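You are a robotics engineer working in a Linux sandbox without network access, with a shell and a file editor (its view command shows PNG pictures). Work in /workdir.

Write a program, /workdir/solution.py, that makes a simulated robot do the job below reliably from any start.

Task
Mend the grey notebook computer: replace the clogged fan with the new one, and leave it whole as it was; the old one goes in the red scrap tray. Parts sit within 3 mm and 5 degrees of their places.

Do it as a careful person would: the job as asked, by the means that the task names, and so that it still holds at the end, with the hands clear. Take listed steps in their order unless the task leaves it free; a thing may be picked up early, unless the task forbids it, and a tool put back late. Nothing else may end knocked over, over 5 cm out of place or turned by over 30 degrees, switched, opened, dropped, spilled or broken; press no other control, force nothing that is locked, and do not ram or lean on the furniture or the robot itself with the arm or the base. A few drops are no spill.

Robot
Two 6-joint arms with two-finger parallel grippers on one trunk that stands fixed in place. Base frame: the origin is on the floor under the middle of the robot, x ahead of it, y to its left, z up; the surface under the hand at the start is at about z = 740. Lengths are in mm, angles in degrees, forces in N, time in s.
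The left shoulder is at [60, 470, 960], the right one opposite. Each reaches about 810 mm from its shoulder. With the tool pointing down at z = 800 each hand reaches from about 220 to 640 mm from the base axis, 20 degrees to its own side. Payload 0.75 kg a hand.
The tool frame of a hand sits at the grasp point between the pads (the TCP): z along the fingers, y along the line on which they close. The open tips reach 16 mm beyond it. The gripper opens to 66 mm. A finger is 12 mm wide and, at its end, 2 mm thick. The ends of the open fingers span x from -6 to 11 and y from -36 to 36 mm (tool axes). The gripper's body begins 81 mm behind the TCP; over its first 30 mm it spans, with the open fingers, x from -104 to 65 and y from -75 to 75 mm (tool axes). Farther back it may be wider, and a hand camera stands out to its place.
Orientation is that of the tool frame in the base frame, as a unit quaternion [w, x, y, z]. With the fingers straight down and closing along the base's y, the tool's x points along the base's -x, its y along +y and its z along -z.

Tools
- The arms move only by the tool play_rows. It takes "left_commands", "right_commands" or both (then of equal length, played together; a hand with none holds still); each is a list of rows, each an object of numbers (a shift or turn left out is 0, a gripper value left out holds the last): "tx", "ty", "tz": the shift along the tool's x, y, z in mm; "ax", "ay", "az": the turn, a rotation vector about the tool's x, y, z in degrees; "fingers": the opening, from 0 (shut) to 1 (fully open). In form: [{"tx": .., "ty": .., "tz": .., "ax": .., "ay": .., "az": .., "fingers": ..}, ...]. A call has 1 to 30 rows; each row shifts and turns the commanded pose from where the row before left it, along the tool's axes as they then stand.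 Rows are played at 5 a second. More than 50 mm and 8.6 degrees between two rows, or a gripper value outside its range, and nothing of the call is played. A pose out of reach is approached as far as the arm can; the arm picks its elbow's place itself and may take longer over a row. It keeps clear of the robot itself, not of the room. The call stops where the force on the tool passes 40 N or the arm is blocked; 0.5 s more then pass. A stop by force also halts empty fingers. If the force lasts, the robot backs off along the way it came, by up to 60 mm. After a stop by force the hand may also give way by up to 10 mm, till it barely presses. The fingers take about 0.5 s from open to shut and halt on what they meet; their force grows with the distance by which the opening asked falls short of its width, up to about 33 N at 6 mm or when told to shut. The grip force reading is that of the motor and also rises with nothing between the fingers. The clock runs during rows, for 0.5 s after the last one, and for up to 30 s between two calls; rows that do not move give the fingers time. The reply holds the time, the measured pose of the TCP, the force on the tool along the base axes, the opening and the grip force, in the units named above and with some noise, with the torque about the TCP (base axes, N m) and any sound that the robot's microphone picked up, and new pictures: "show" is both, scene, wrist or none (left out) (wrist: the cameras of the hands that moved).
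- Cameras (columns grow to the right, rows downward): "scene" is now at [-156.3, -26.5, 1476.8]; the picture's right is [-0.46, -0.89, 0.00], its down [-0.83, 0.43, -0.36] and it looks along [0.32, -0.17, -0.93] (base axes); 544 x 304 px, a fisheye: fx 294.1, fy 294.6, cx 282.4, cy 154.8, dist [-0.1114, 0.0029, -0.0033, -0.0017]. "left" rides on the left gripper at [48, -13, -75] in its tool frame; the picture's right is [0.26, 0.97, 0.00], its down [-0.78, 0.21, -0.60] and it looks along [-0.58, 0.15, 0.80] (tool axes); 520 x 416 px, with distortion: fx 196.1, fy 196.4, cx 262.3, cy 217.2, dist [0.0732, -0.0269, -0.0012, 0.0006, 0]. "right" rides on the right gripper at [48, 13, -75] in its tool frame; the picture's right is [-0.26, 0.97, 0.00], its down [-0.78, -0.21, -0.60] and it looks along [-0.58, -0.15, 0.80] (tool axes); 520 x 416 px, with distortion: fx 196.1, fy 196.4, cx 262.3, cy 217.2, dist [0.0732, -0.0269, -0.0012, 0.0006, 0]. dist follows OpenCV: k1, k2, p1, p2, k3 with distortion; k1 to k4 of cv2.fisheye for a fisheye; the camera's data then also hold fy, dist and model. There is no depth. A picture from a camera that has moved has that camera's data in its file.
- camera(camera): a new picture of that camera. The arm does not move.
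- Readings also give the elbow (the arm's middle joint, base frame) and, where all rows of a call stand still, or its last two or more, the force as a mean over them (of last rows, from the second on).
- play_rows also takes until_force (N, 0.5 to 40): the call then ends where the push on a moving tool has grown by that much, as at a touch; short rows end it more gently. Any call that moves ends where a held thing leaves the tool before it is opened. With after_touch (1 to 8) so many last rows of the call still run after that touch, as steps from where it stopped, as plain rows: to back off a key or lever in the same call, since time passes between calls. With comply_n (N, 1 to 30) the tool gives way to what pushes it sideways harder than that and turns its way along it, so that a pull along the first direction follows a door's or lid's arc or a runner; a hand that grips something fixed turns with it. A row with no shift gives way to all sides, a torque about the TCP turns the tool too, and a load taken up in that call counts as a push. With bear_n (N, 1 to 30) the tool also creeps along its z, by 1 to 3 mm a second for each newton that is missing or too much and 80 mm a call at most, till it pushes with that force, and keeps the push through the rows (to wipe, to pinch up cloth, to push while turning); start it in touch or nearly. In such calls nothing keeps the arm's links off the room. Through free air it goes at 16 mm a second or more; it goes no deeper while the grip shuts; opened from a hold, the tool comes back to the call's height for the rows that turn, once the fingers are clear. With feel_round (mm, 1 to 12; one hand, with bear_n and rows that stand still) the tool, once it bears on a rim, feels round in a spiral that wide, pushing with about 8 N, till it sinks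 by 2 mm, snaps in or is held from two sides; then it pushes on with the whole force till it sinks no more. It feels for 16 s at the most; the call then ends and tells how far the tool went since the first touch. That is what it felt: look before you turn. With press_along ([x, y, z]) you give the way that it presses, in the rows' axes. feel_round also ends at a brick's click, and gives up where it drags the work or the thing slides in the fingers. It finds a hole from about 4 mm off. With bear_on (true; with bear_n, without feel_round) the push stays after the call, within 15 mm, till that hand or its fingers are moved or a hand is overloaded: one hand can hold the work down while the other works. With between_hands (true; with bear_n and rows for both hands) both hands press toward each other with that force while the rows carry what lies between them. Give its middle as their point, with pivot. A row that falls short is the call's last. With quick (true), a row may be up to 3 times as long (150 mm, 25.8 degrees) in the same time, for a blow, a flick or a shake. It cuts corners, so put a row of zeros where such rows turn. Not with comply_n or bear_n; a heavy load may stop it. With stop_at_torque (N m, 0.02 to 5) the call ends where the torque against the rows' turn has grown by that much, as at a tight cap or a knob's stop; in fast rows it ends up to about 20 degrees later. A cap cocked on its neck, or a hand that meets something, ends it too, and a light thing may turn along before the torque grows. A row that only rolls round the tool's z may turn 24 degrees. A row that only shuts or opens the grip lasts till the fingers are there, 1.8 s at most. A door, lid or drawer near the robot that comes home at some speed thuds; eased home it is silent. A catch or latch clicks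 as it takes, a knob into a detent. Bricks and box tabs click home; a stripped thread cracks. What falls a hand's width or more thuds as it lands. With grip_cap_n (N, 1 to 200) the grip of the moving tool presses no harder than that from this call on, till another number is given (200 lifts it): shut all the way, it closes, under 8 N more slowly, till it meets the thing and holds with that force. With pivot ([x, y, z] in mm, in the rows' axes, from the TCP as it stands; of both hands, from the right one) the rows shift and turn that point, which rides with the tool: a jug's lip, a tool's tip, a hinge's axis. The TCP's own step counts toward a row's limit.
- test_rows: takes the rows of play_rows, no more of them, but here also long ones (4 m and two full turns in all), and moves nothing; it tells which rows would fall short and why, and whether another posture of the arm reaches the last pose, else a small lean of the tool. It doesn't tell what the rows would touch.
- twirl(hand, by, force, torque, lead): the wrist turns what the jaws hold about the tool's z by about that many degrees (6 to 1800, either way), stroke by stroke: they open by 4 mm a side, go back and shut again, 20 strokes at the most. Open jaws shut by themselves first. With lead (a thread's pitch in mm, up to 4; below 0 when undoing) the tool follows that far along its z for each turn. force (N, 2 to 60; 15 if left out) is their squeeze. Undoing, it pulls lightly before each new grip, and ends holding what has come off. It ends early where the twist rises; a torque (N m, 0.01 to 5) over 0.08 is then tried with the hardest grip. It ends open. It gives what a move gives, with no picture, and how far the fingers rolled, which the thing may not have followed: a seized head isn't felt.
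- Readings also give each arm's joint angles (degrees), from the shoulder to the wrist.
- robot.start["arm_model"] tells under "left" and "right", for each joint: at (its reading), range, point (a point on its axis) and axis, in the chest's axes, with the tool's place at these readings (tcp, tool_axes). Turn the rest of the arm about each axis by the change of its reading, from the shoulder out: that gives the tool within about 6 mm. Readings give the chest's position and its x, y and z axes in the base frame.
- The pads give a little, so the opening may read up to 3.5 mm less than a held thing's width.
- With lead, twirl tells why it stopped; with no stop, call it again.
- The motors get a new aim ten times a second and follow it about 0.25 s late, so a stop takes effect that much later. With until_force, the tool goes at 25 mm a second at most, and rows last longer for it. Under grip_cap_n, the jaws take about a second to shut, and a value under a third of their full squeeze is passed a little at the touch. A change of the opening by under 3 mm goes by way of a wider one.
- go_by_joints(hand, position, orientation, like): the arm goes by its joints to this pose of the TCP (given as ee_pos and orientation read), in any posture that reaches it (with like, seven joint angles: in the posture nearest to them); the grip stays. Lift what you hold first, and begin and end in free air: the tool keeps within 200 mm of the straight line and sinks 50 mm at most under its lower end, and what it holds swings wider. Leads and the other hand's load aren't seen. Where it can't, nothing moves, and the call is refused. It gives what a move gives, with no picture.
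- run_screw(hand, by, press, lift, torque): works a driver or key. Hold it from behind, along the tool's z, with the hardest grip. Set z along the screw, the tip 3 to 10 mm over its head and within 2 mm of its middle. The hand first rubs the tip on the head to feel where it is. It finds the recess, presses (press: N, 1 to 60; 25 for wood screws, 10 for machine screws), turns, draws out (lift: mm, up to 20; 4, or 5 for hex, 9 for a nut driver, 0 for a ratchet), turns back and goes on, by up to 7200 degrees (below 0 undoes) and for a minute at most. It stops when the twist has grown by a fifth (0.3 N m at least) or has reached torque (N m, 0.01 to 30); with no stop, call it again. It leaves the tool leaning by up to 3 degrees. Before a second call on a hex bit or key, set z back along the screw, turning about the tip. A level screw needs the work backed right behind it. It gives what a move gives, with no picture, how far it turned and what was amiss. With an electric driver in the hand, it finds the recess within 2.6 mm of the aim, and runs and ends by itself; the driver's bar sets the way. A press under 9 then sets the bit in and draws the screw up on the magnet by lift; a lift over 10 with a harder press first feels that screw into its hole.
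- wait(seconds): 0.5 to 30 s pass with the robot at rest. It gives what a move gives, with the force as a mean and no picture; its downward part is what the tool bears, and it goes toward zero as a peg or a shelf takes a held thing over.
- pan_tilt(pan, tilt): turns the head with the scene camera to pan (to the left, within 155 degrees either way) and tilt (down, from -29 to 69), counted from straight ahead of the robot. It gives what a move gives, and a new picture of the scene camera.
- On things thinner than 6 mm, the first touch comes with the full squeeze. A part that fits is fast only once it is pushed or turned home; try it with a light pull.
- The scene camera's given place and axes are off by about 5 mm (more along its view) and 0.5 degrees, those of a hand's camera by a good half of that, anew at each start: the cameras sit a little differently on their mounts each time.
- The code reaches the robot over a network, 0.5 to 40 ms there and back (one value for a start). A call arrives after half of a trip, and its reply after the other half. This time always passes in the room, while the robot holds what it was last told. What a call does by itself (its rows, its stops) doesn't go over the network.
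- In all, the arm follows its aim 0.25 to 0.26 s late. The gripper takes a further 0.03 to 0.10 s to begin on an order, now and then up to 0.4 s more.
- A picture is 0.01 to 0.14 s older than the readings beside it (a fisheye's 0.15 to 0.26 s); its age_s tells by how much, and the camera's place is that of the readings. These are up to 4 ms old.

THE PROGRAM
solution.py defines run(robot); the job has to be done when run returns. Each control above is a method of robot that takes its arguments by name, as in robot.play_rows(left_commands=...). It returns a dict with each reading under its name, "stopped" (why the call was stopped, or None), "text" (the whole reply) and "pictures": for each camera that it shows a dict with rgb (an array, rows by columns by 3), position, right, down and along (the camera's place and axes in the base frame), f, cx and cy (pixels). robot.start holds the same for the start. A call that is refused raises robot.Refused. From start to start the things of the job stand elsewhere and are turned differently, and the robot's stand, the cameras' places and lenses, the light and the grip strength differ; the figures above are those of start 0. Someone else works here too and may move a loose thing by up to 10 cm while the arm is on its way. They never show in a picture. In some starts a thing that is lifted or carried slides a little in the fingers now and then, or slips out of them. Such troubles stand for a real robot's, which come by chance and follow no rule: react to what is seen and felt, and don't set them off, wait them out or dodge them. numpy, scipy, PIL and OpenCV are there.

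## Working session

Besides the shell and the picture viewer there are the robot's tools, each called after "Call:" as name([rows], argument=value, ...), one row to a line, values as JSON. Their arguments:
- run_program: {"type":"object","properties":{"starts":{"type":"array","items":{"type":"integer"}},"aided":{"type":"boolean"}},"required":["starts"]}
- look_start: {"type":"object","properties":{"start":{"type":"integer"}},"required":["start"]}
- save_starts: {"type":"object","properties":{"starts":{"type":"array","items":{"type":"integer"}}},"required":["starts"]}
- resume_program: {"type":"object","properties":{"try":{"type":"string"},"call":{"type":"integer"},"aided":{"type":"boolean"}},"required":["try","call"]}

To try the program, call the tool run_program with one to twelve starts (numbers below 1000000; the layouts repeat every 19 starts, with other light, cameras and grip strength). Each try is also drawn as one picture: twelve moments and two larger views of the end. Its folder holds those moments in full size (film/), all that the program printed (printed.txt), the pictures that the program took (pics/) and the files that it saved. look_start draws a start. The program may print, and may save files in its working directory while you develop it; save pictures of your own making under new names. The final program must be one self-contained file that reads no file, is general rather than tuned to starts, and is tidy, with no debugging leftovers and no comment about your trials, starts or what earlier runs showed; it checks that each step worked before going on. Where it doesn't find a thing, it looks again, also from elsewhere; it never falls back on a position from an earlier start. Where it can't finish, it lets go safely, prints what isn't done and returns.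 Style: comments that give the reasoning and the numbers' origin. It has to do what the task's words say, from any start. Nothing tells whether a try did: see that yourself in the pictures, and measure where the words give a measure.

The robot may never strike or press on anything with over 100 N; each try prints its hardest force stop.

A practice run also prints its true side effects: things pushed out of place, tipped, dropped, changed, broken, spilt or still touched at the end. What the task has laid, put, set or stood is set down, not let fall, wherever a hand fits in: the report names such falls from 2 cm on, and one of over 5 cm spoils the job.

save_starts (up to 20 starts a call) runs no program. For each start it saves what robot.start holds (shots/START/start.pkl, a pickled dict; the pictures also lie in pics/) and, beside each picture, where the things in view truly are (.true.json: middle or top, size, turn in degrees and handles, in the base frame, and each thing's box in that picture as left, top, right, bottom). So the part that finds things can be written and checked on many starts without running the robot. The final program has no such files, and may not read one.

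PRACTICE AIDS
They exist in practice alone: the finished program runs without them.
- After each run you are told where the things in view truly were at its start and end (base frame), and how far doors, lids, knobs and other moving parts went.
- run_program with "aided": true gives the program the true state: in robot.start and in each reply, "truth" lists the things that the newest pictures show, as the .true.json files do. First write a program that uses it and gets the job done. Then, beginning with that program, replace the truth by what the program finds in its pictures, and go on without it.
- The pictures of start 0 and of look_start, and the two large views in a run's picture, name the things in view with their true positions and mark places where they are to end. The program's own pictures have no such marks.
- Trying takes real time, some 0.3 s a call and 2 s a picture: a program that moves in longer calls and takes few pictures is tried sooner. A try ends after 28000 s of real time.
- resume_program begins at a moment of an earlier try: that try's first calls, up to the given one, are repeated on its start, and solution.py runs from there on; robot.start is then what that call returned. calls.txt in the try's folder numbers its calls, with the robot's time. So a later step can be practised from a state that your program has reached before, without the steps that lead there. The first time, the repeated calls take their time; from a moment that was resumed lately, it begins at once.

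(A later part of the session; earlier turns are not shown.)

```bash
cd /workdir; ls; wc -l src/*; cat mk.sh; cat L.sh; cat src/a_geom.py src/b_vision.py
```

```text
G_nb.pkl
L.sh
ba.py
base.py
dv.py
dv2.py
fing.pkl
fing.py
mk.sh
mont.py
nb.py
obs_fan.pkl
old
pics
plot.py
runs
shots
shp.py
solution.py
src
start0
t1.py
t10.py
t2.py
t3.py
t4.py
t5.py
t6.py
t7.py
t8.py
t9.py
tabl.py
   61 src/a_geom.py
  274 src/b_vision.py
   33 src/c_kin.py
  117 src/d_things.py
  188 src/e_arm.py
  480 src/f_job.py
   86 src/z_dev.py
 1239 total
#!/bin/sh
cd /workdir
if [ "$1" = final ]; then cat src/[0a-f]_*.py > solution.py; else cat src/[0a-fyz]_*.py > solution.py; fi
python -c "import solution" && wc -l solution.py; rm -rf __pycache__
L () 
{ 
    awk -v a=$2 -v b=$3 '{n=$1+0; if($1=="HEARD"||$1=="STOP")n=$2+0; if(n>0)c=n} c>=a&&c<=b' runs/$1/printed.txt | grep -v '^\.\.\.' | cut -c1-${4:-260}
}
L "$@"
import cv2
import numpy as np
from scipy.ndimage import distance_transform_edt, maximum_filter
from scipy.optimize import least_squares
from scipy.spatial.transform import Rotation


# ------------------------------------------------------------------ poses
# A pose is a 4 x 4 matrix; lengths are in mm and angles in degrees throughout.

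def shift(x=0.0, y=0.0, z=0.0):
    pose = np.eye(4)
    pose[:3, 3] = x, y, z
    return pose


def turn(x=0.0, y=0.0, z=0.0):
    """The turn by a rotation vector."""
    pose = np.eye(4)
    pose[:3, :3] = cv2.Rodrigues(np.radians([x, y, z]))[0]
    return pose


def step(six):
    """The pose that is three shifts and a rotation vector away."""
    return shift(*six[:3]) @ turn(*six[3:])


def six_of(pose):
    """The inverse of step."""
    return np.r_[pose[:3, 3], Rotation.from_matrix(pose[:3, :3]).as_rotvec(degrees=True)]


def inv(pose):
    back = np.eye(4)
    back[:3, :3] = pose[:3, :3].T
    back[:3, 3] = -pose[:3, :3].T @ pose[:3, 3]
    return back


def apply(pose, points):
    return np.asarray(points, float) @ pose[:3, :3].T + pose[:3, 3]


def yaw_of(pose):
    return np.degrees(np.arctan2(pose[1, 0], pose[0, 0]))


def tilt_of(pose):
    return np.degrees(np.arccos(np.clip(pose[2, 2], -1, 1)))


def flat(x, y, z, yaw=0.0):
    """The pose of a thing that lies level."""
    return shift(x, y, z) @ turn(z=yaw)


def length(vector):
    return float(np.linalg.norm(vector))


# ------------------------------------------------------------------ pictures

class View:
    """One picture: its lens, the pose of its camera, and the planes edges are sought in."""

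    def __init__(self, picture):
        self.lens = picture
        self.pose = shift(*picture['position'])
        axes = np.column_stack([picture['right'], picture['down'], picture['along']])
        self.pose[:3, :3] = Rotation.from_matrix(axes).as_matrix()
        rgb = cv2.GaussianBlur(picture['rgb'].astype(np.float32), (0, 0), 0.6)
        r, g, b = cv2.split(rgb)
        self.grey = (r + g + b) / 3
        # Colour differences, so that neither a shadow nor the lamp's strength counts as an edge.
        # Tan is the colour of dust: redder than mat and notebook, but far less so than the tray.
        red = r - (g + b) / 2
        self.planes = [self.grey, g - (r + b) / 2, b - r, red, np.minimum(red, 0.6 * self.grey - red)]
        # Contrast is judged against the brightness round about; the 12 levels keep the grain of
        # dark places from counting.
        self.level = cv2.GaussianBlur(self.grey, (0, 0), 4) + 12
        self.free = np.ones(self.grey.shape, np.uint8)

    def pixels(self, points):
        """Where points, given in the camera's frame, show; far outside if they do not."""
        lens = self.lens
        depth = np.maximum(points[..., 2], 1e-3)
        x, y = points[..., 0] / depth, points[..., 1] / depth
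        r2 = x * x + y * y
        if lens['model'] == 'fisheye':
            r = np.sqrt(r2) + 1e-9
            angle = np.arctan(r)
            gain = angle * np.polyval(np.r_[lens['dist'][::-1], 1.0], angle * angle) / r
            x, y, valid = x * gain, y * gain, angle < 1.2
        else:
            k1, k2, p1, p2, k3 = lens['dist']
            gain = 1 + r2 * (k1 + r2 * (k2 + r2 * k3))
            x, y = (x * gain + 2 * p1 * x * y + p2 * (r2 + 2 * x * x),
                    y * gain + 2 * p2 * x * y + p1 * (r2 + 2 * y * y))
            valid = r2 < 2.8  # farther out the lens polynomial folds back into the picture
        at = np.stack([lens['f'] * x + lens['cx'], lens['fy'] * y + lens['cy']], -1)
        return np.where(valid[..., None], at, -999.0)

    def cover(self, pose, solids, margin=3):
        """A copy of self.free without what these convex solids, at this pose, hide."""
        hidden = np.zeros_like(self.free)
        for corners in solids:
            points = apply(pose, corners)
            rays = points[:, :2] / np.maximum(points[:, 2:], 1.0)
            hull = cv2.convexHull(rays.astype(np.float32))[:, 0]
            # The lens bends straight sides, so they are drawn in short pieces.
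            ring = np.concatenate([np.linspace(a, b, 12) for a, b in zip(hull, np.roll(hull, -1, 0))])
            radius = np.linalg.norm(ring, axis=1, keepdims=True)
            rim = self.pixels(np.c_[ring / np.maximum(1, radius / 1.6), np.ones(len(ring))])
            rim += ring * self.lens['f'] * np.maximum(0, 1 - 1.6 / radius)
            cv2.fillPoly(hidden, [np.round(rim).astype(np.int32)], 1)
        hidden = cv2.dilate(hidden, np.ones((2 * margin + 1,) * 2, np.uint8))
        return self.free & (1 - hidden)


def sample(plane, at):
    """A plane's values at these pixels; 0 outside the picture."""
    flat_at = at.reshape(-1, 2).astype(np.float32)
    rows = -(-len(flat_at) // 1024)  # cv2.remap takes no side longer than 32767
    grid = np.resize(flat_at, (rows, 1024, 2))
    values = cv2.remap(plane, grid[..., 0], grid[..., 1], cv2.INTER_LINEAR)
    return values.ravel()[:len(flat_at)].reshape(at.shape[:-1])


# ------------------------------------------------------------------ shapes

GREY, GREEN, BLUE, RED, TAN = range(5)  # the planes of a View
DARK_LINE = 0  # an edge's sense is else +1 or -1: the plane rises or falls outward


class Shape:
    """Short pieces of the edges that a thing shows, in the thing's own frame."""

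    def __init__(self):
        self.table = np.zeros((0, 12))

    def path(self, points, sense, plane=GREY, every=4.0, drop=0.0, ends=0.5, outward=None):
        """Add a polyline whose outer side is on its right, seen from above.

        drop is the height of the wall under it: where that wall faces the camera, its foot is the
        outline. With a drop of nan the edge is left out there.
        """
        points = np.asarray(points, float)
        run = np.r_[0, np.cumsum(np.linalg.norm(np.diff(points, axis=0), axis=1))]
        count = max(1, int(round(run[-1] / every)))
        for s in (np.arange(count) + ends) / (count - 1 + 2 * ends) * run[-1]:
            k = min(np.searchsorted(run, s, 'right'), len(run) - 1)
            along = (points[k] - points[k - 1]) / (run[k] - run[k - 1])
            out = np.cross(along, [0, 0, 1.0]) if outward is None else np.array(outward, float)
            row = np.r_[points[k - 1] + along * (s - run[k - 1]), along, out / length(out),
                        sense, plane, drop]
            self.table = np.vstack([self.table, row])
        return self

    def box(self, x0, x1, y0, y1, z, sense, **how):
        corners = [(x0, y0, z), (x1, y0, z), (x1, y1, z), (x0, y1, z), (x0, y0, z)]
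        for side in zip(corners, corners[1:]):
            self.path(side, sense, ends=0.8, **how)
        return self

    def arc(self, x, y, z, radius, sense, start=0, end=360, **how):
        angles = np.radians(np.linspace(start, end, 91))
        return self.path(np.c_[x + radius * np.cos(angles), y + radius * np.sin(angles),
                               np.full(91, z)], sense, **how)

    def dot(self, x, y, z):
        """A dark spot: it is a dark line whichever way it is crossed."""
        for dx, dy in ((1, 0), (0, 1), (0.7, 0.7), (0.7, -0.7)):
            self.path([(x - dx, y - dy, z), (x + dx, y + dy, z)], DARK_LINE)
        return self

    def slot(self, x0, x1, y, z):
        """A vent slot along x: a dark line and its two ends."""
        self.path([(x0 + 2, y, z), (x1 - 2, y, z)], DARK_LINE, every=10)
        self.path([(x1, y - 0.5, z), (x1, y + 0.5, z)], 1)
        return self.path([(x0, y + 0.5, z), (x0, y - 0.5, z)], 1)

    def plus(self, other, pose=np.eye(4)):
        moved = other.table.copy()
        moved[:, :3] = apply(pose, moved[:, :3])
        moved[:, 3:6] = moved[:, 3:6] @ pose[:3, :3].T
        moved[:, 6:9] = moved[:, 6:9] @ pose[:3, :3].T
        both = Shape()
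        both.table = np.vstack([self.table, moved])
        return both

    def seen(self, view, pose, free):
        """The pieces in sight at this pose (thing to camera): points, pixels, outward normals in
        the picture, senses and planes."""
        rows = self.table
        points = rows[:, :3].copy()
        facing = np.sum((inv(pose)[:3, 3] - points) * rows[:, 6:9], 1) > 0
        points[:, 2] -= np.where(facing, np.nan_to_num(rows[:, 11]), 0)
        at, ahead, out = (view.pixels(apply(pose, points + offset))
                          for offset in (0, 0.1 * rows[:, 3:6], 0.1 * rows[:, 6:9]))
        normal = (ahead - at)[:, ::-1] * [1, -1]
        normal /= np.linalg.norm(normal, axis=1, keepdims=True) + 1e-12
        normal *= np.sign(np.sum(normal * (out - at), 1))[:, None]
        height, width = free.shape
        keep = (at > 4).all(1) & (at < [width - 5, height - 5]).all(1)
        keep &= ~(facing & np.isnan(rows[:, 11]))
        keep[keep] = free[at[keep, 1].astype(int), at[keep, 0].astype(int)] > 0
        return points[keep], at[keep], normal[keep], rows[keep, 9], rows[keep, 10]


def find_edges(view, at, normal, sense, plane, reach):
    """For each piece, how many pixels outward the picture has its edge, and whether it has one."""
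    offsets = np.arange(-reach - 2, reach + 2.01, 0.5)
    across = at[:, None] + offsets[None, :, None] * normal[:, None]
    along = (normal[:, ::-1] * [1, -1])[:, None]
    profile = np.zeros(across.shape[:2])
    for k in np.unique(plane):
        these = plane == k
        profile[these] = sum(sample(view.planes[int(k)], across[these] + side * along[these])
                             for side in (-1, 0, 1)) / 3
    profile /= sample(view.level, at)[:, None]
    rise = (profile[:, 5:-1] - profile[:, 1:-5]) * sense[:, None]
    dip = (profile[:, 6:] + profile[:, :-6]) / 2 - profile[:, 3:-3]
    response = np.where((sense == DARK_LINE)[:, None], 2 * dip, rise)
    before, here, after = response[:, :-2], response[:, 1:-1], response[:, 2:]
    offsets = offsets[4:-4]
    # Of the peaks take the strongest, but prefer near ones: vent slots all look alike.
    merit = np.sqrt(np.maximum(here, 0)) * (1 - 0.6 * np.abs(offsets) / reach)
    merit = np.where((here >= before) & (here > after), merit, 0)
    pick = np.arange(len(at)), merit.argmax(1)
    bend = np.minimum(before[pick] - 2 * here[pick] + after[pick], -1e-9)
    fine = np.clip(0.25 * (before[pick] - after[pick]) / bend, -0.25, 0.25)
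    # 3 % of contrast is above the grain and below the faintest seam.
    return offsets[pick[1]] + fine, (merit[pick] > 0) & (here[pick] > 0.03)


class Fit:
    """Fitted parameters, how many pieces were in sight, and the share of them found on their place."""

    def __init__(self, values, count, share):
        self.values, self.count, self.share = values, count, share
        self.merit = count * share ** 3


def refine(view, shape, pose_of, spread, free, start=np.zeros(6), reaches=(5, 3, 2, 2)):
    """Fit pose_of(d), the thing in the camera's frame, to the edges; spread is the prior on d."""
    d = np.array(start, float)
    prior = np.diag(1 / np.square(spread))
    for reach in reaches:
        points, at, normal, sense, plane = shape.seen(view, pose_of(d), free)
        if len(points) < 12:
            return Fit(d, len(points), 0.0)
        offset, found = find_edges(view, at, normal, sense, plane, reach)
        goal = np.sum(at * normal, 1) + offset

        def miss(six):
            return goal - np.sum(view.pixels(apply(pose_of(six), points)) * normal, 1)

        error = miss(d)
        slope = np.column_stack([(error - miss(d + 0.01 * e)) / 0.01 for e in np.eye(6)])
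        for _ in range(4):
            # Cauchy weights. Neighbouring pieces err alike, so each counts as a whole pixel unsure.
            weight = found / (1 + (error / (0.3 * reach)) ** 2)
            d += np.linalg.solve(slope.T @ (slope * weight[:, None]) + prior,
                                 slope.T @ (weight * error) - prior @ d)
            error = miss(d)
    return Fit(d, len(points), float(np.mean(found & (np.abs(error) < 1.2))))


def search(view, shape, pose_of, spread, free, trials):
    """Like refine, for a pose that may be several pixels off: it starts from the likeliest trials."""
    starts = [np.zeros(6), *likeliest(view, shape, pose_of, trials, free, 5)]
    return max((refine(view, shape, pose_of, spread, free, d, (8, 5, 3, 2, 2)) for d in starts),
               key=lambda fit: fit.merit)


def likeliest(view, shape, pose_of, trials, free, count):
    """Of many trial values, those few that lay the shape's light-dark edges best on the picture's."""
    points, _, normal, sense, plane = shape.seen(view, pose_of(np.zeros(6)), free)
    usable = np.flatnonzero(sense != DARK_LINE)
    usable = usable[::1 + len(usable) // 200]
    at = view.pixels(np.array([apply(pose_of(d), points[usable]) for d in trials]))
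    score = np.zeros(len(trials))
    for k in np.unique(plane[usable]):
        these = plane[usable] == k
        smooth = cv2.GaussianBlur(view.planes[int(k)], (0, 0), 3)
        outward = normal[usable][these] * sense[usable][these, None]
        rise = sum(sample(np.gradient(smooth, axis=1 - axis) * free / view.level, at[:, these])
                   * outward[:, axis] for axis in (0, 1))
        score += np.tanh(rise / 0.02).sum(1)  # one strong edge must not outvote many fair ones
    return trials[np.argsort(-score)[:count]]


def scan(view, shape, free, middle, radius, count):
    """The likeliest poses, at any yaw, of a thing that lies level within radius of middle.

    The picture is redrawn as a plan of the plane at the thing's mean height, and the directions
    of its edges are matched with the shape's.
    """
    rows = shape.table[shape.table[:, 9] != DARK_LINE]
    half = np.linalg.norm(rows[:, :2], axis=1).max()
    cell = max(2.0, half / 50)
    size = int(half / cell) + 2
    axis = span(cell * (size + radius // cell), cell)
    height = np.mean(rows[:, 2] - np.nan_to_num(rows[:, 11]) / 4)
    at = view.pixels(apply(inv(view.pose), grid(axis, axis, [height]) + middle))
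    at = at.reshape(len(axis), len(axis), 2)
    shown = cv2.erode(sample(free, at), np.ones((3, 3), np.uint8))
    directions = {}
    for k in np.unique(rows[:, 10]):
        plan = cv2.GaussianBlur(sample(view.planes[int(k)], at), (0, 0), 1.0)
        rise = np.array(np.gradient(plan)) / (sample(view.level, at) + 1)
        directions[k] = (rise * shown / np.sqrt(np.sum(rise ** 2, 0) + 0.03 ** 2)).astype(np.float32)
    yaws = np.arange(0, 360, np.degrees(2 * cell / half))  # steps that move the rim by two cells
    scores = np.zeros((len(yaws),) + shown.shape, np.float32)
    for score, yaw in zip(scores, yaws):
        cells = np.round(apply(turn(z=yaw), rows[:, :3])[:, :2] / cell).astype(int) + size
        outward = apply(turn(z=yaw), rows[:, 6:9]) * rows[:, 9:10]
        for k, maps in directions.items():
            for side in (0, 1):
                kernel = np.zeros((2 * size + 1,) * 2, np.float32)
                np.add.at(kernel, tuple(cells.T), outward[:, side] * (rows[:, 10] == k))
                score += cv2.filter2D(maps[side], -1, kernel, borderType=cv2.BORDER_CONSTANT)
    scores = scores[:, size:-size, size:-size]
    peak = (scores == maximum_filter(scores, 7, mode=('wrap', 'nearest', 'nearest'))) & (scores > 0)
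    best = np.argwhere(peak)[np.argsort(-scores[peak])[:count]]
    return [shift(*middle) @ flat(axis[i + size], axis[j + size], 0, yaws[k]) for k, i, j in best]


def grid(*axes):
    return np.stack(np.meshgrid(*axes, indexing='ij'), -1).reshape(-1, len(axes)).astype(float)


def span(half, every):
    return np.arange(-half, half + every / 2, every)
```

```bash
cd /workdir; cat src/c_kin.py src/d_things.py
```

```text
# ------------------------------------------------------------------ the arms' build
# The lengths are those between the axes in robot.start['arm_model']. sign is +1 for the left arm.

SHOULDER = np.array([60.0, 470.0, 960.0])
CRANK, UPPER_ARM, FOREARM, HAND = 60.0, 300.0, 300.0, 199.75
DOWN = turn(y=180)  # fingers straight down, closing along y, the camera on the robot's side


def tool_pose(sign, q):
    return (shift(*SHOULDER * [1, sign, 1]) @ turn(z=-sign * q[0]) @ turn(y=q[1])
            @ shift(CRANK, 0, UPPER_ARM) @ turn(y=q[2]) @ shift(z=FOREARM)
            @ turn(z=-sign * q[3]) @ turn(y=q[4]) @ shift(z=HAND) @ turn(z=-sign * q[5]))


def wrist_of(sign, pose):
    """From the shoulder to the wrist, with the tool at this pose."""
    return apply(pose, [0, 0, -HAND]) - SHOULDER * [1, sign, 1]


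def joints_for(sign, pose):
    """The inverse of tool_pose, with the elbow up; a pose too far off gives the stretched arm."""
    wrist = wrist_of(sign, pose)
    upper = np.hypot(CRANK, UPPER_ARM)
    bend = np.arccos(np.clip((wrist @ wrist - upper ** 2 - FOREARM ** 2) / (2 * upper * FOREARM), -1, 1))
    lean = (np.arctan2(length(wrist[:2]), wrist[2])
            - np.arctan2(FOREARM * np.sin(bend), upper + FOREARM * np.cos(bend)))
    pan, lean, bend, crank = np.degrees([np.arctan2(wrist[1], wrist[0]), lean, bend,
                                         np.arctan2(CRANK, UPPER_ARM)])
    rest = inv(turn(z=pan) @ turn(y=lean + bend)) @ pose
    twist, pitch, roll = Rotation.from_matrix(rest[:3, :3]).as_euler('ZYZ', degrees=True)
    return np.array([-sign * pan, lean - crank, bend + crank, -sign * twist, pitch, -sign * roll])


# ------------------------------------------------------------------ the things
# Sizes were measured in the hand cameras' pictures. The notebook's frame sits in the middle of
# its upturned underside, a part's frame in the middle of the face that it lies on.

TABLE, TOP = 740.0, 778.0  # heights of the bench and of the notebook's underside
BAY = shift(35, -75, 0)    # the middle of the hatch's opening
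TIP = np.array([4.0, 0.0, 16.0])  # between the fingers' ends, in the tool's frame


def notebook_shape():
    shape = Shape()
    for a, b in (((122, -160), (122, 160)), ((107, 175), (-107, 175)),
                 ((-122, 160), (-122, -160)), ((-107, -175), (107, -175))):
        shape.path([(*a, -1), (*b, -1)], 1, GREEN, every=10, drop=np.nan)
    for x, y in ((106.3, 160.2), (106.3, -161.5), (-108.2, 160.2), (-108.2, -161.5),
                 (-10.7, 15.3), (-10.0, 159.9)):
        shape.dot(x, y, 0)  # screws
    for y in 21.2 + 6.01 * np.arange(22):
        shape.slot(67.2, 99.1, y, 0)
    shape.box(-22.3, 6.2, 47.6, 123.2, 0, -1, every=5)                # label
    shape.box(-106.1, -36.0, -109.1, 109.1, 0, DARK_LINE, every=5)    # battery
    shape.box(-100.0, -90.5, 118.4, 158.1, 2.9, 1, drop=2.9)          # three feet
    shape.box(-100.0, -90.5, -158.1, -118.4, 2.9, 1, drop=2.9)
    shape.box(29.4, 40.9, 71.2, 130.4, 8.8, 1, drop=8.8)
    return shape.plus(Shape().box(-53.1, 53.1, -67.0, 67.0, 0, 1), BAY)


def hatch_shape():
    shape = Shape().box(-5.8, 5.8, -29.9, 29.9, 12.3, 1, drop=9.3)  # the rib that it is lifted by
    for y in span(40.12, 5.35):
        shape.slot(12.8, 40.4, y, 3).slot(-40.4, -12.8, y, 3)
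    return shape


def clamp_shape():
    shape = Shape()
    for side in (-1, 1):
        shape.path([(4.8 * side, -26 * side, 10.3), (4.8 * side, 26 * side, 10.3)], -1, BLUE,
                   every=3, drop=9)
        shape.arc(0, 33 * side, 10, 5.9, -1, 90 * side - 105, 90 * side + 105, plane=BLUE,
                  every=1.5, drop=8.3)
    return shape


def fan_shape(sense, plane):
    """The outlet is at +x, and the two ears that go over the pins are near the round end."""
    shape = Shape().arc(0, 0, 10.8, 21.1, 1, every=5)  # the intake
    wall = dict(plane=plane, every=3, drop=11)
    for a, b in (((26.8, -26.8), (26.8, 26.8)), ((26.8, 26.8), (-8, 26.8)),
                 ((-8, -26.8), (26.8, -26.8)), ((-26.7, 11.5), (-26.7, -11.5))):
        shape.path([(*a, 11), (*b, 11)], sense, ends=0.8, **wall)
    shape.arc(-11.4, 11.5, 11, 15.3, sense, 125, 180, **wall)
    shape.arc(-11.4, -11.5, 11, 15.3, sense, 180, 235, **wall)
    for side in (-1, 1):
        shape.arc(-16, 33 * side, 2.6, 5.6, sense, 90 * side - 110, 90 * side + 110, plane=plane,
                  every=2, drop=2.6)
    return shape


def finger_shape(width):
    """The three edges of each dark finger that stand out against the room, in the tool's frame."""
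    shape = Shape()
    for side in (-1, 1):
        for ends, out, every in (([(9.29, 3.43, 13), (13.69, 12.02, -8)], (1, 1, 0), 2.3),
                                 ([(-2.04, 0.31, 12), (-18.93, 4.96, -35)], (-1, -1, 0), 3.1),
                                 ([(7, 0.06, 15.63), (1, 0.06, 15.63)], (0, -1, 1), 1.2)):
            shape.path(np.add(ends, [0, width / 2, 0]) * [1, side, 1], 1, every=every,
                       outward=np.multiply(out, [1, side, 1]))
    return shape


def finger_solids(width):
    """Each finger as two convex pieces, from three cross-sections."""
    solids = []
    for side in (-1, 1):
        end, middle, root = (grid(xs, side * (width / 2 + np.array(ys)), zs) for xs, ys, zs in (
            ((-2, 10), (0.3, 2.5), [16]), ((-19, 20), (5, 23), [-35]), ((-23, 27), (7, 27), [-43, -78])))
        solids += [np.vstack([end, middle]), np.vstack([middle, root])]
    return solids


class Thing:
    """A loose thing, and where it was last seen.

    size is its box. alike is the turn after which it looks the same. rim is an outline that
    shows only on the green mat; it helps to find the thing but not to measure it.
    """

    def __init__(self, name, shape, size, alike, rim=Shape()):
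        self.name, self.shape, self.size, self.alike = name, shape, np.array(size, float), alike
        self.sought = shape.plus(rim)
        self.corners = grid((-0.5, 0.5), (-0.5, 0.5), (0, 1)) * size
        self.pose = None
        self.not_at = []  # where a closer look did not bear out a sighting from afar


class Part(Thing):
    """A thing that is taken up.

    width is what the fingers span and opening how wide they come. They end at tip_height over its
    base, and close along its y turned by one of yaws. seat is its place in the notebook, and lead
    how far over that it first meets pins or rim.
    """

    def __init__(self, name, shape, size, alike, width, opening, tip_height, yaws, seat, lead, **more):
        super().__init__(name, shape, size, alike, **more)
        self.width, self.opening, self.tip_height, self.yaws = width, opening, tip_height, yaws
        self.seat, self.lead = seat, lead
        self.slipped = False

    def grip(self, yaw, lean):
        """The tool's pose in the part's frame. It leans about the line on which the fingers close,
        so both pads stay level; the lower corner of their 12 mm ends keeps tip_height."""
        height = self.tip_height + 6 * abs(np.sin(np.radians(lean)))
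        return flat(0, 0, height, yaw) @ turn(y=lean) @ DOWN @ shift(*-TIP)
```

```bash
cd /workdir; cat src/e_arm.py src/z_dev.py
```

```text
# ------------------------------------------------------------------ moving an arm

class Trouble(Exception):
    """A step did not work; it is begun anew from a fresh look."""


# Each hand camera in its tool's frame, as the pictures' data give it.
MOUNTS = {'left': step([48.36, -12.89, -74.49, -31.15, -23.98, 72.43]),
          'right': step([48.31, 12.68, -75.53, -25.69, -33.37, 100.79])}
REACH = 588.0  # shoulder to wrist; the stretched arm has 606 and is hard to steer
# Friction lets each joint rest this far to either side of where its load alone would put it.
# These are a little under what the readings show, so that making up for them never overshoots.
PLAY = np.array([0.13, 1.0, 0.28, 0.08, 0.2, 0.1])
STIFFNESS = np.array([5.9, 5.9, 5.9, 0.7, 0.7, 0.7])  # N m for each degree that a joint is held back
DRAG = 2.5  # what friction alone reads as, in newtons, while the hand goes down


class Arm:
    """One arm. Its poses are true ones: the joints' readings plus the offsets that pictures show."""

    def __init__(self, robot, side):
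        self.robot, self.side = robot, side
        self.sign = 1 if side == 'left' else -1
        self.offsets = np.zeros(6)
        self.mount = MOUNTS[side]
        self.sag = np.array([0, 1.1, 0.4, 0, -0.1, 0])  # the middle of each joint's play; moves correct it
        self.aim = None              # the joints as commanded; rows are relative, so it is tracked
        self.part = self.held = None  # what the hand holds, and its pose in the tool's frame
        self.latched = False          # whether the last sound of a catch was that of its taking
        self.read(robot.start)

    def read(self, reply):
        pose = shift(*reply[self.side + '_ee_pos'])
        pose[:3, :3] = Rotation.from_quat(np.roll(reply[self.side + '_orientation'], -1)).as_matrix()
        self.q = joints_for(self.sign, pose)  # finer than the joints' own readings
        self.width = reply[self.side + '_width']
        self.force = reply[self.side + '_contact_force'][2]
        heard = str(reply.get('heard'))
        if 'snap' in heard or 'pop' in heard:
            self.latched = heard.rfind('snap') > heard.rfind('pop')
        if self.part:
            self.part.pose = self.pose @ self.held
            if self.width < self.part.width - 5:  # the pads give by 3.5 mm at the most
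                self.part.slipped, self.part = True, None

    @property
    def pose(self):
        return tool_pose(self.sign, self.q + self.offsets)

    def joints(self, pose):
        return joints_for(self.sign, pose) - self.offsets

    def strain(self, pose):
        """How ill a pose suits the arm: 0 to about 2, or infinite where it is out of reach."""
        q = self.joints(pose)
        stretch = length(wrist_of(self.sign, pose))
        # The wrist's joints end at 126 and 175 degrees; near 0 its first and last line up.
        if stretch > REACH or not 18 < q[4] < 118 or abs(q[3]) > 80 or abs(q[5]) > 165:
            return np.inf
        return max(0, stretch - 565) / 15 + abs(q[5]) / 300

    def within_reach(self, pose):
        """This pose, drawn toward the shoulder as far as need be."""
        wrist = wrist_of(self.sign, pose)
        return shift(*wrist[:2] * min(0, (REACH - 15) / length(wrist) - 1)) @ pose

    def row(self, start, end):
        six = six_of(inv(tool_pose(self.sign, start)) @ tool_pose(self.sign, end))
        return dict(zip(('tx', 'ty', 'tz', 'ax', 'ay', 'az'), map(float, six)))

    def allowed(self, pose):
        """Whether the robot lets the hand come down to this pose, clear of its own stand."""
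        # 4 mm lower and nearer, since the command runs ahead of the hand.
        above, end = (self.joints(shift(*d) @ pose) for d in ((0, 0, 130), (-4, 0, -4)))
        high = joints_for(self.sign, shift(z=max(0, 930 - self.pose[2, 3])) @ tool_pose(self.sign, self.aim))
        way = [self.aim, *np.linspace(high, above, 5), end]
        rows = [self.row(a, b) for a, b in zip(way, way[1:])]
        return 'fall short' not in self.robot.test_rows(**{self.side + '_commands': rows})['text']

    def jump(self, pose):
        """Go by the joints. That takes an absolute pose, so afterwards the command is known."""
        aim = self.joints(pose)
        pose = tool_pose(self.sign, aim)
        self.read(self.robot.go_by_joints(
            hand=self.side, position=pose[:3, 3].tolist(), like=np.insert(aim, 2, 0).tolist(),
            orientation=np.roll(Rotation.from_matrix(pose[:3, :3]).as_quat(), 1).tolist()))
        self.aim = aim

    def play(self, aims, opening=None, rest=1):
        """Command these joint values in turn, then stand still for some rows."""
        rows, part = [], self.part
        for aim in aims:
            whole = np.array(list(self.row(self.aim, aim).values()))
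            way = np.linspace(self.aim, aim, 2 + int(max(length(whole[:3]) / 45, length(whole[3:]) / 8)))
            rows += [self.row(a, b) for a, b in zip(way, way[1:])]
            self.aim = aim
        rows += [{} for _ in range(rest)]
        if opening is not None:
            rows[0]['fingers'] = opening / 66
        for first in range(0, len(rows), 30):
            reply = self.robot.play_rows(**{self.side + '_commands': rows[first:first + 30]})
            self.read(reply)
            if part is not self.part:
                self.regain(f'the {part.name} slipped from the fingers')
            if reply['stopped']:
                self.regain(f"the {self.side} arm was stopped: {reply['stopped']}")
        if np.abs(self.q - self.aim).max() > 6:  # twice what sag and a firm push come to
            self.regain(f'the {self.side} arm fell short')

    def regain(self, why):
        """After a stop the command is unknown: back off along the fingers and set it anew."""
        self.read(self.robot.play_rows(**{self.side + '_commands': [{'tz': -10.0}] * 4}))
        self.jump(self.within_reach(shift(z=15) @ self.pose))
        raise Trouble(why)

    def steer(self, pose, pace=30.0, opening=None):
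        """Command a straight line to pose, about pace mm a row, making up for the joints' play."""
        start, begin, goal = self.pose, self.q, self.joints(pose)
        way = pose[:3, 3] - start[:3, 3]
        count = 1 + int(1.3 * max(length(way) / pace, np.abs(goal - begin)[3:].max() / 6))
        aims, lag, mark, sense = [], begin - self.aim, begin, np.zeros(6)
        for share in (1 - np.cos(np.pi * np.arange(1, count + 1) / count)) / 2:  # eased: no overshoot
            # The tool turns as it would by its joints, so never through the wrist's stop.
            there = tool_pose(self.sign, begin + share * (goal - begin) + self.offsets)
            there[:3, 3] = start[:3, 3] + share * way
            q = self.joints(there)
            turning = np.abs(q - mark) > 0.07  # less is the readings' noise
            sense = np.where(turning, np.sign(q - mark), sense)
            mark = np.where(turning, q, mark)
            play = PLAY * [1, length(wrist_of(self.sign, there)[:2]) / 450, 1, 1, 1, 1]  # grows with load
            due = np.where(sense != 0, self.sag - sense * play, lag)
            if not aims and np.abs(due - lag).max() > 0.8:
                aims.append(begin - due)  # the shoulder turns back: take up its play before setting off
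            aims.append(q - due)
        self.play(aims, opening)
        if abs(self.force) < 7:  # a load would pass for sag
            lag = self.q - self.aim
            at_edge = (self.q - begin) * sense > 0.15
            self.sag = np.where(at_edge, lag + sense * play, np.clip(self.sag, lag - play, lag + play))

    def move(self, pose, pace=30.0, opening=None, within=7.0):
        """Steer to pose until the TCP is within so many mm of it, seen from above."""
        for _ in range(5):
            self.steer(pose, pace, opening)
            high = self.pose[2, 3] - pose[2, 3]
            if abs(high) < 4:
                if length(self.pose[:2, 3] - pose[:2, 3]) < within:
                    return
                pose = shift(z=min(high, 0)) @ pose  # rising by a little would stir up all the play

    def rise(self, height, pace=30.0):
        """Go straight up until the fingers' ends are at this height."""
        up = height - apply(self.pose, TIP)[2]
        if up > 4:
            self.move(self.within_reach(shift(z=up) @ self.pose), pace)

    def press(self, more):
        """Press straight down by so many newtons more. To command a lower place would not do:
        the soft joints would push the work sideways about as hard as downward."""
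        here = tool_pose(self.sign, self.q)[2, 3]
        levers = np.array([here - tool_pose(self.sign, self.q + e)[2, 3] for e in np.eye(6)]) / np.radians(1000)
        self.play([self.aim + more * levers / STIFFNESS])

    def relax(self):
        """Command the joints to where they are, so that nothing springs when the fingers open."""
        self.play([self.q - self.sag])

    def lower(self, pose, depth=0.0, push=5.0, stride=2.0, guided=-np.inf):
        """Feel down to pose and up to depth beyond it; True where the hand comes to bear push
        newtons. Below the height guided, pins or a rim lead the hand, and steering against them
        would only wind it up."""
        for _ in range(60):
            height = self.pose[2, 3] - pose[2, 3]
            if self.force - DRAG > push or height + depth < 0.7:
                break
            down = min(stride, height + depth)
            if self.force - DRAG > 3.5:
                self.press(4)
            elif height < guided:
                self.play([self.aim + self.joints(shift(z=-down) @ self.pose) - self.q])
            else:
                self.steer(shift(z=height - down) @ pose)
        return self.force - DRAG > push

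    def fingers(self, opening):
        self.play([], opening, rest=4)


# ---- development only
import pickle, time, functools
np.set_printoptions(precision=1, suppress=True, linewidth=200)
DEV = dict(pics=[], moves=[], truth={}, job=None, n=0, t=0)
def rel(name, pose, h):
    t = DEV['truth'].get(name)
    if t is None or pose is None: return ''
    c = apply(pose, [0, 0, h / 2]); j = DEV['job']; n = DEV['truth'].get('grey notebook computer')
    if n is None or j.notebook is None: return ''
    mine = apply(inv(j.notebook), c); true = np.array(t['centre']) - [n['centre'][0], n['centre'][1], 778]
    return f"[est-true {mine - true} yaw {(yaw_of(inv(j.notebook) @ pose) - 90 - t['yaw'] + 90) % 180 - 90:.1f} tilt {tilt_of(pose):.1f}/{t['tilt']} true(nb) {true}]"
class Spy:
    def __init__(s, robot): s.r = robot; s.start = robot.start; s.Refused = robot.Refused
    def __getattr__(s, name):
        def call(**k):
            r = getattr(s.r, name)(**k); DEV['n'] += 1; LAST['r'] = r; DEV['t'] = r.get('time', DEV['t'])
            if r.get('pictures'):
                for t in r.get('truth') or []:
                    if 'centre' in t: DEV['truth'][t['name']] = t
            if r.get('stopped'): print('   STOP', DEV['n'], r['stopped'])
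            if r.get('heard'): print('   HEARD', DEV['n'], r['heard'])
            if name == 'test_rows' and 'fall short' in r['text']: print('   test:', r['text'][:110])
            return r
        return call
def wrap(cls, name, after=None, before=None):
    f = getattr(cls, name)
    def g(self, *a, **k):
        if before: before(self, *a, **k)
        out = f(self, *a, **k)
        if after: after(self, out, *a, **k)
        return out
    setattr(cls, name, g)
LAST = {}; SUM = []
import builtins
def print(*a, **k):
    builtins.print(*a, **k)
    t = ' '.join(map(str, a))
    if not LAST.get('end') and any(w in t for w in ('Again', 'Not done', 'STOP', 'HEARD')): SUM.append(f"{DEV['t']:.0f}s " + t.strip()[:90])
_refine = refine
def say(*a): print(f"{DEV['n']:4d} {DEV['t']:5.0f}s", *a)
_Fit = Fit
_search = search
def search(*a, **k):
    f = _search(*a, **k); LAST['fit'] = f; return f
def refine(*a, **k):
    f = _refine(*a, **k); LAST['fit'] = f; return f
def fitstr(): f = LAST['fit']; return f"share {f.share:.2f} n {f.count}"
def a_look(j, v, arm, **k):
    DEV['pics'].append(dict(lens=v.lens, side=arm.side, q=arm.q, off=arm.offsets, mount=arm.mount, w=arm.width, nb=j.notebook, n=DEV['n'], sure=v.sure,
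        held=arm.held, part=arm.part.name if arm.part else None, things={t.name: t.pose for t in j.things}, truth=dict(DEV['truth'])))
    say(f" look#{len(DEV['pics'])-1}", arm.side, arm.pose[:3, 3], fitstr(), 'sure' if v.sure else 'UNSURE', np.array2string(arm.offsets, precision=2))
wrap(Job, 'look', a_look)
def a_best(j, out, *a): LAST['fit'] = out[0]
wrap(Job, 'best_fit', a_best)
NM = {'scrap tray': 'red scrap tray'}
def a_see(j, ok, v, th, *a): say('  see', th.name, ok, fitstr(), rel(NM.get(th.name, th.name), th.pose, th.size[2])); DEV['pics'][-1]['seen'] = (th.name, th.pose, ok)
wrap(Job, 'see', a_see)
def a_held(j, o, arm, v): say('  held', o, arm.part.name, fitstr(), LAST['fit'].values, rel(arm.part.name, arm.part.pose, arm.part.size[2])); DEV['pics'][-1]['seen'] = (arm.part.name, arm.part.pose, True)
wrap(Job, 'see_held', a_held)
wrap(Job, 'sight', lambda j, o, v, th, *a: say('sight', o, th.name, fitstr(), rel(NM.get(th.name, th.name), th.pose, th.size[2])))
wrap(Job, 'fit_mount', lambda j, o, arm, p: say('mount', arm.side, fitstr(), LAST['fit'].values))
wrap(Job, 'survey', lambda j, o: say('survey', six_of(j.notebook), j.left.offsets, j.right.offsets))
wrap(Job, 'take', before=lambda j, arm, part, grip: say('TAKE', arm.side, part.name, 'at', six_of(part.pose), 'grip yaw', round(yaw_of(grip @ inv(DOWN))), 'lean', round(180 - tilt_of(grip))))
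wrap(Job, 'lay', before=lambda j, arm, goal: say('LAY', arm.side, arm.part.name, six_of(goal)))
wrap(Job, 'seat', before=lambda j, arm, *a: say('SEAT', arm.part.name))
wrap(Arm, 'fingers', lambda a, o, w: say('  fingers', a.side, w, '->', a.width))
def a_play(a, o, aims, *b, **k): DEV['moves'].append(dict(side=a.side, n=DEV['n'], goal=LAST.pop('goal', None), pose=a.pose, q=a.q, aim=a.aim, f=a.force, w=np.r_[LAST['r'][a.side + '_contact_force'], LAST['r'][a.side + '_ft_torque']], sag=a.sag.copy(), off=a.offsets))
wrap(Arm, 'play', a_play)
wrap(Arm, 'steer', before=lambda a, pose, *b, **k: LAST.update(goal=pose))
def b_lower(a, *b, **k): LAST['m'] = len(DEV['moves']) - 1
def a_lower(a, o, pose, *b, **k):
    M = DEV['moves'][LAST['m']:]
    say('  lower', a.side, o, 'end', a.pose[:3, 3] - pose[:3, 3], 'rot', six_of(a.pose @ inv(pose))[3:], '|', ' '.join('(%.1f %.1f %.1f %.0f)' % (*(m['pose'][:3, 3] - pose[:3, 3]), m['f']) for m in M[-22:]))
wrap(Arm, 'lower', a_lower, b_lower)
wrap(Arm, 'press', lambda a, o, f: say('   press', a.pose[:3, 3], DEV['moves'][-1]['w'][:3]))
wrap(Arm, 'relax', lambda a, o: say('   relax', a.pose[:3, 3], DEV['moves'][-2]['w'][:3], DEV['moves'][-1]['w'][:3]))
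wrap(Job, '__init__', lambda j, o, r: DEV.update(job=j))
_run = run
def run(robot):
    t = time.time()
    try: _run(Spy(robot))
    finally:
        LAST['end'] = True; print('.' * 2500); print(' | '.join(SUM))
        DEV.pop('job'); pickle.dump(DEV, open('data.pkl', 'wb')); print('real', round(time.time() - t), 'cpu', round(time.process_time()))
```

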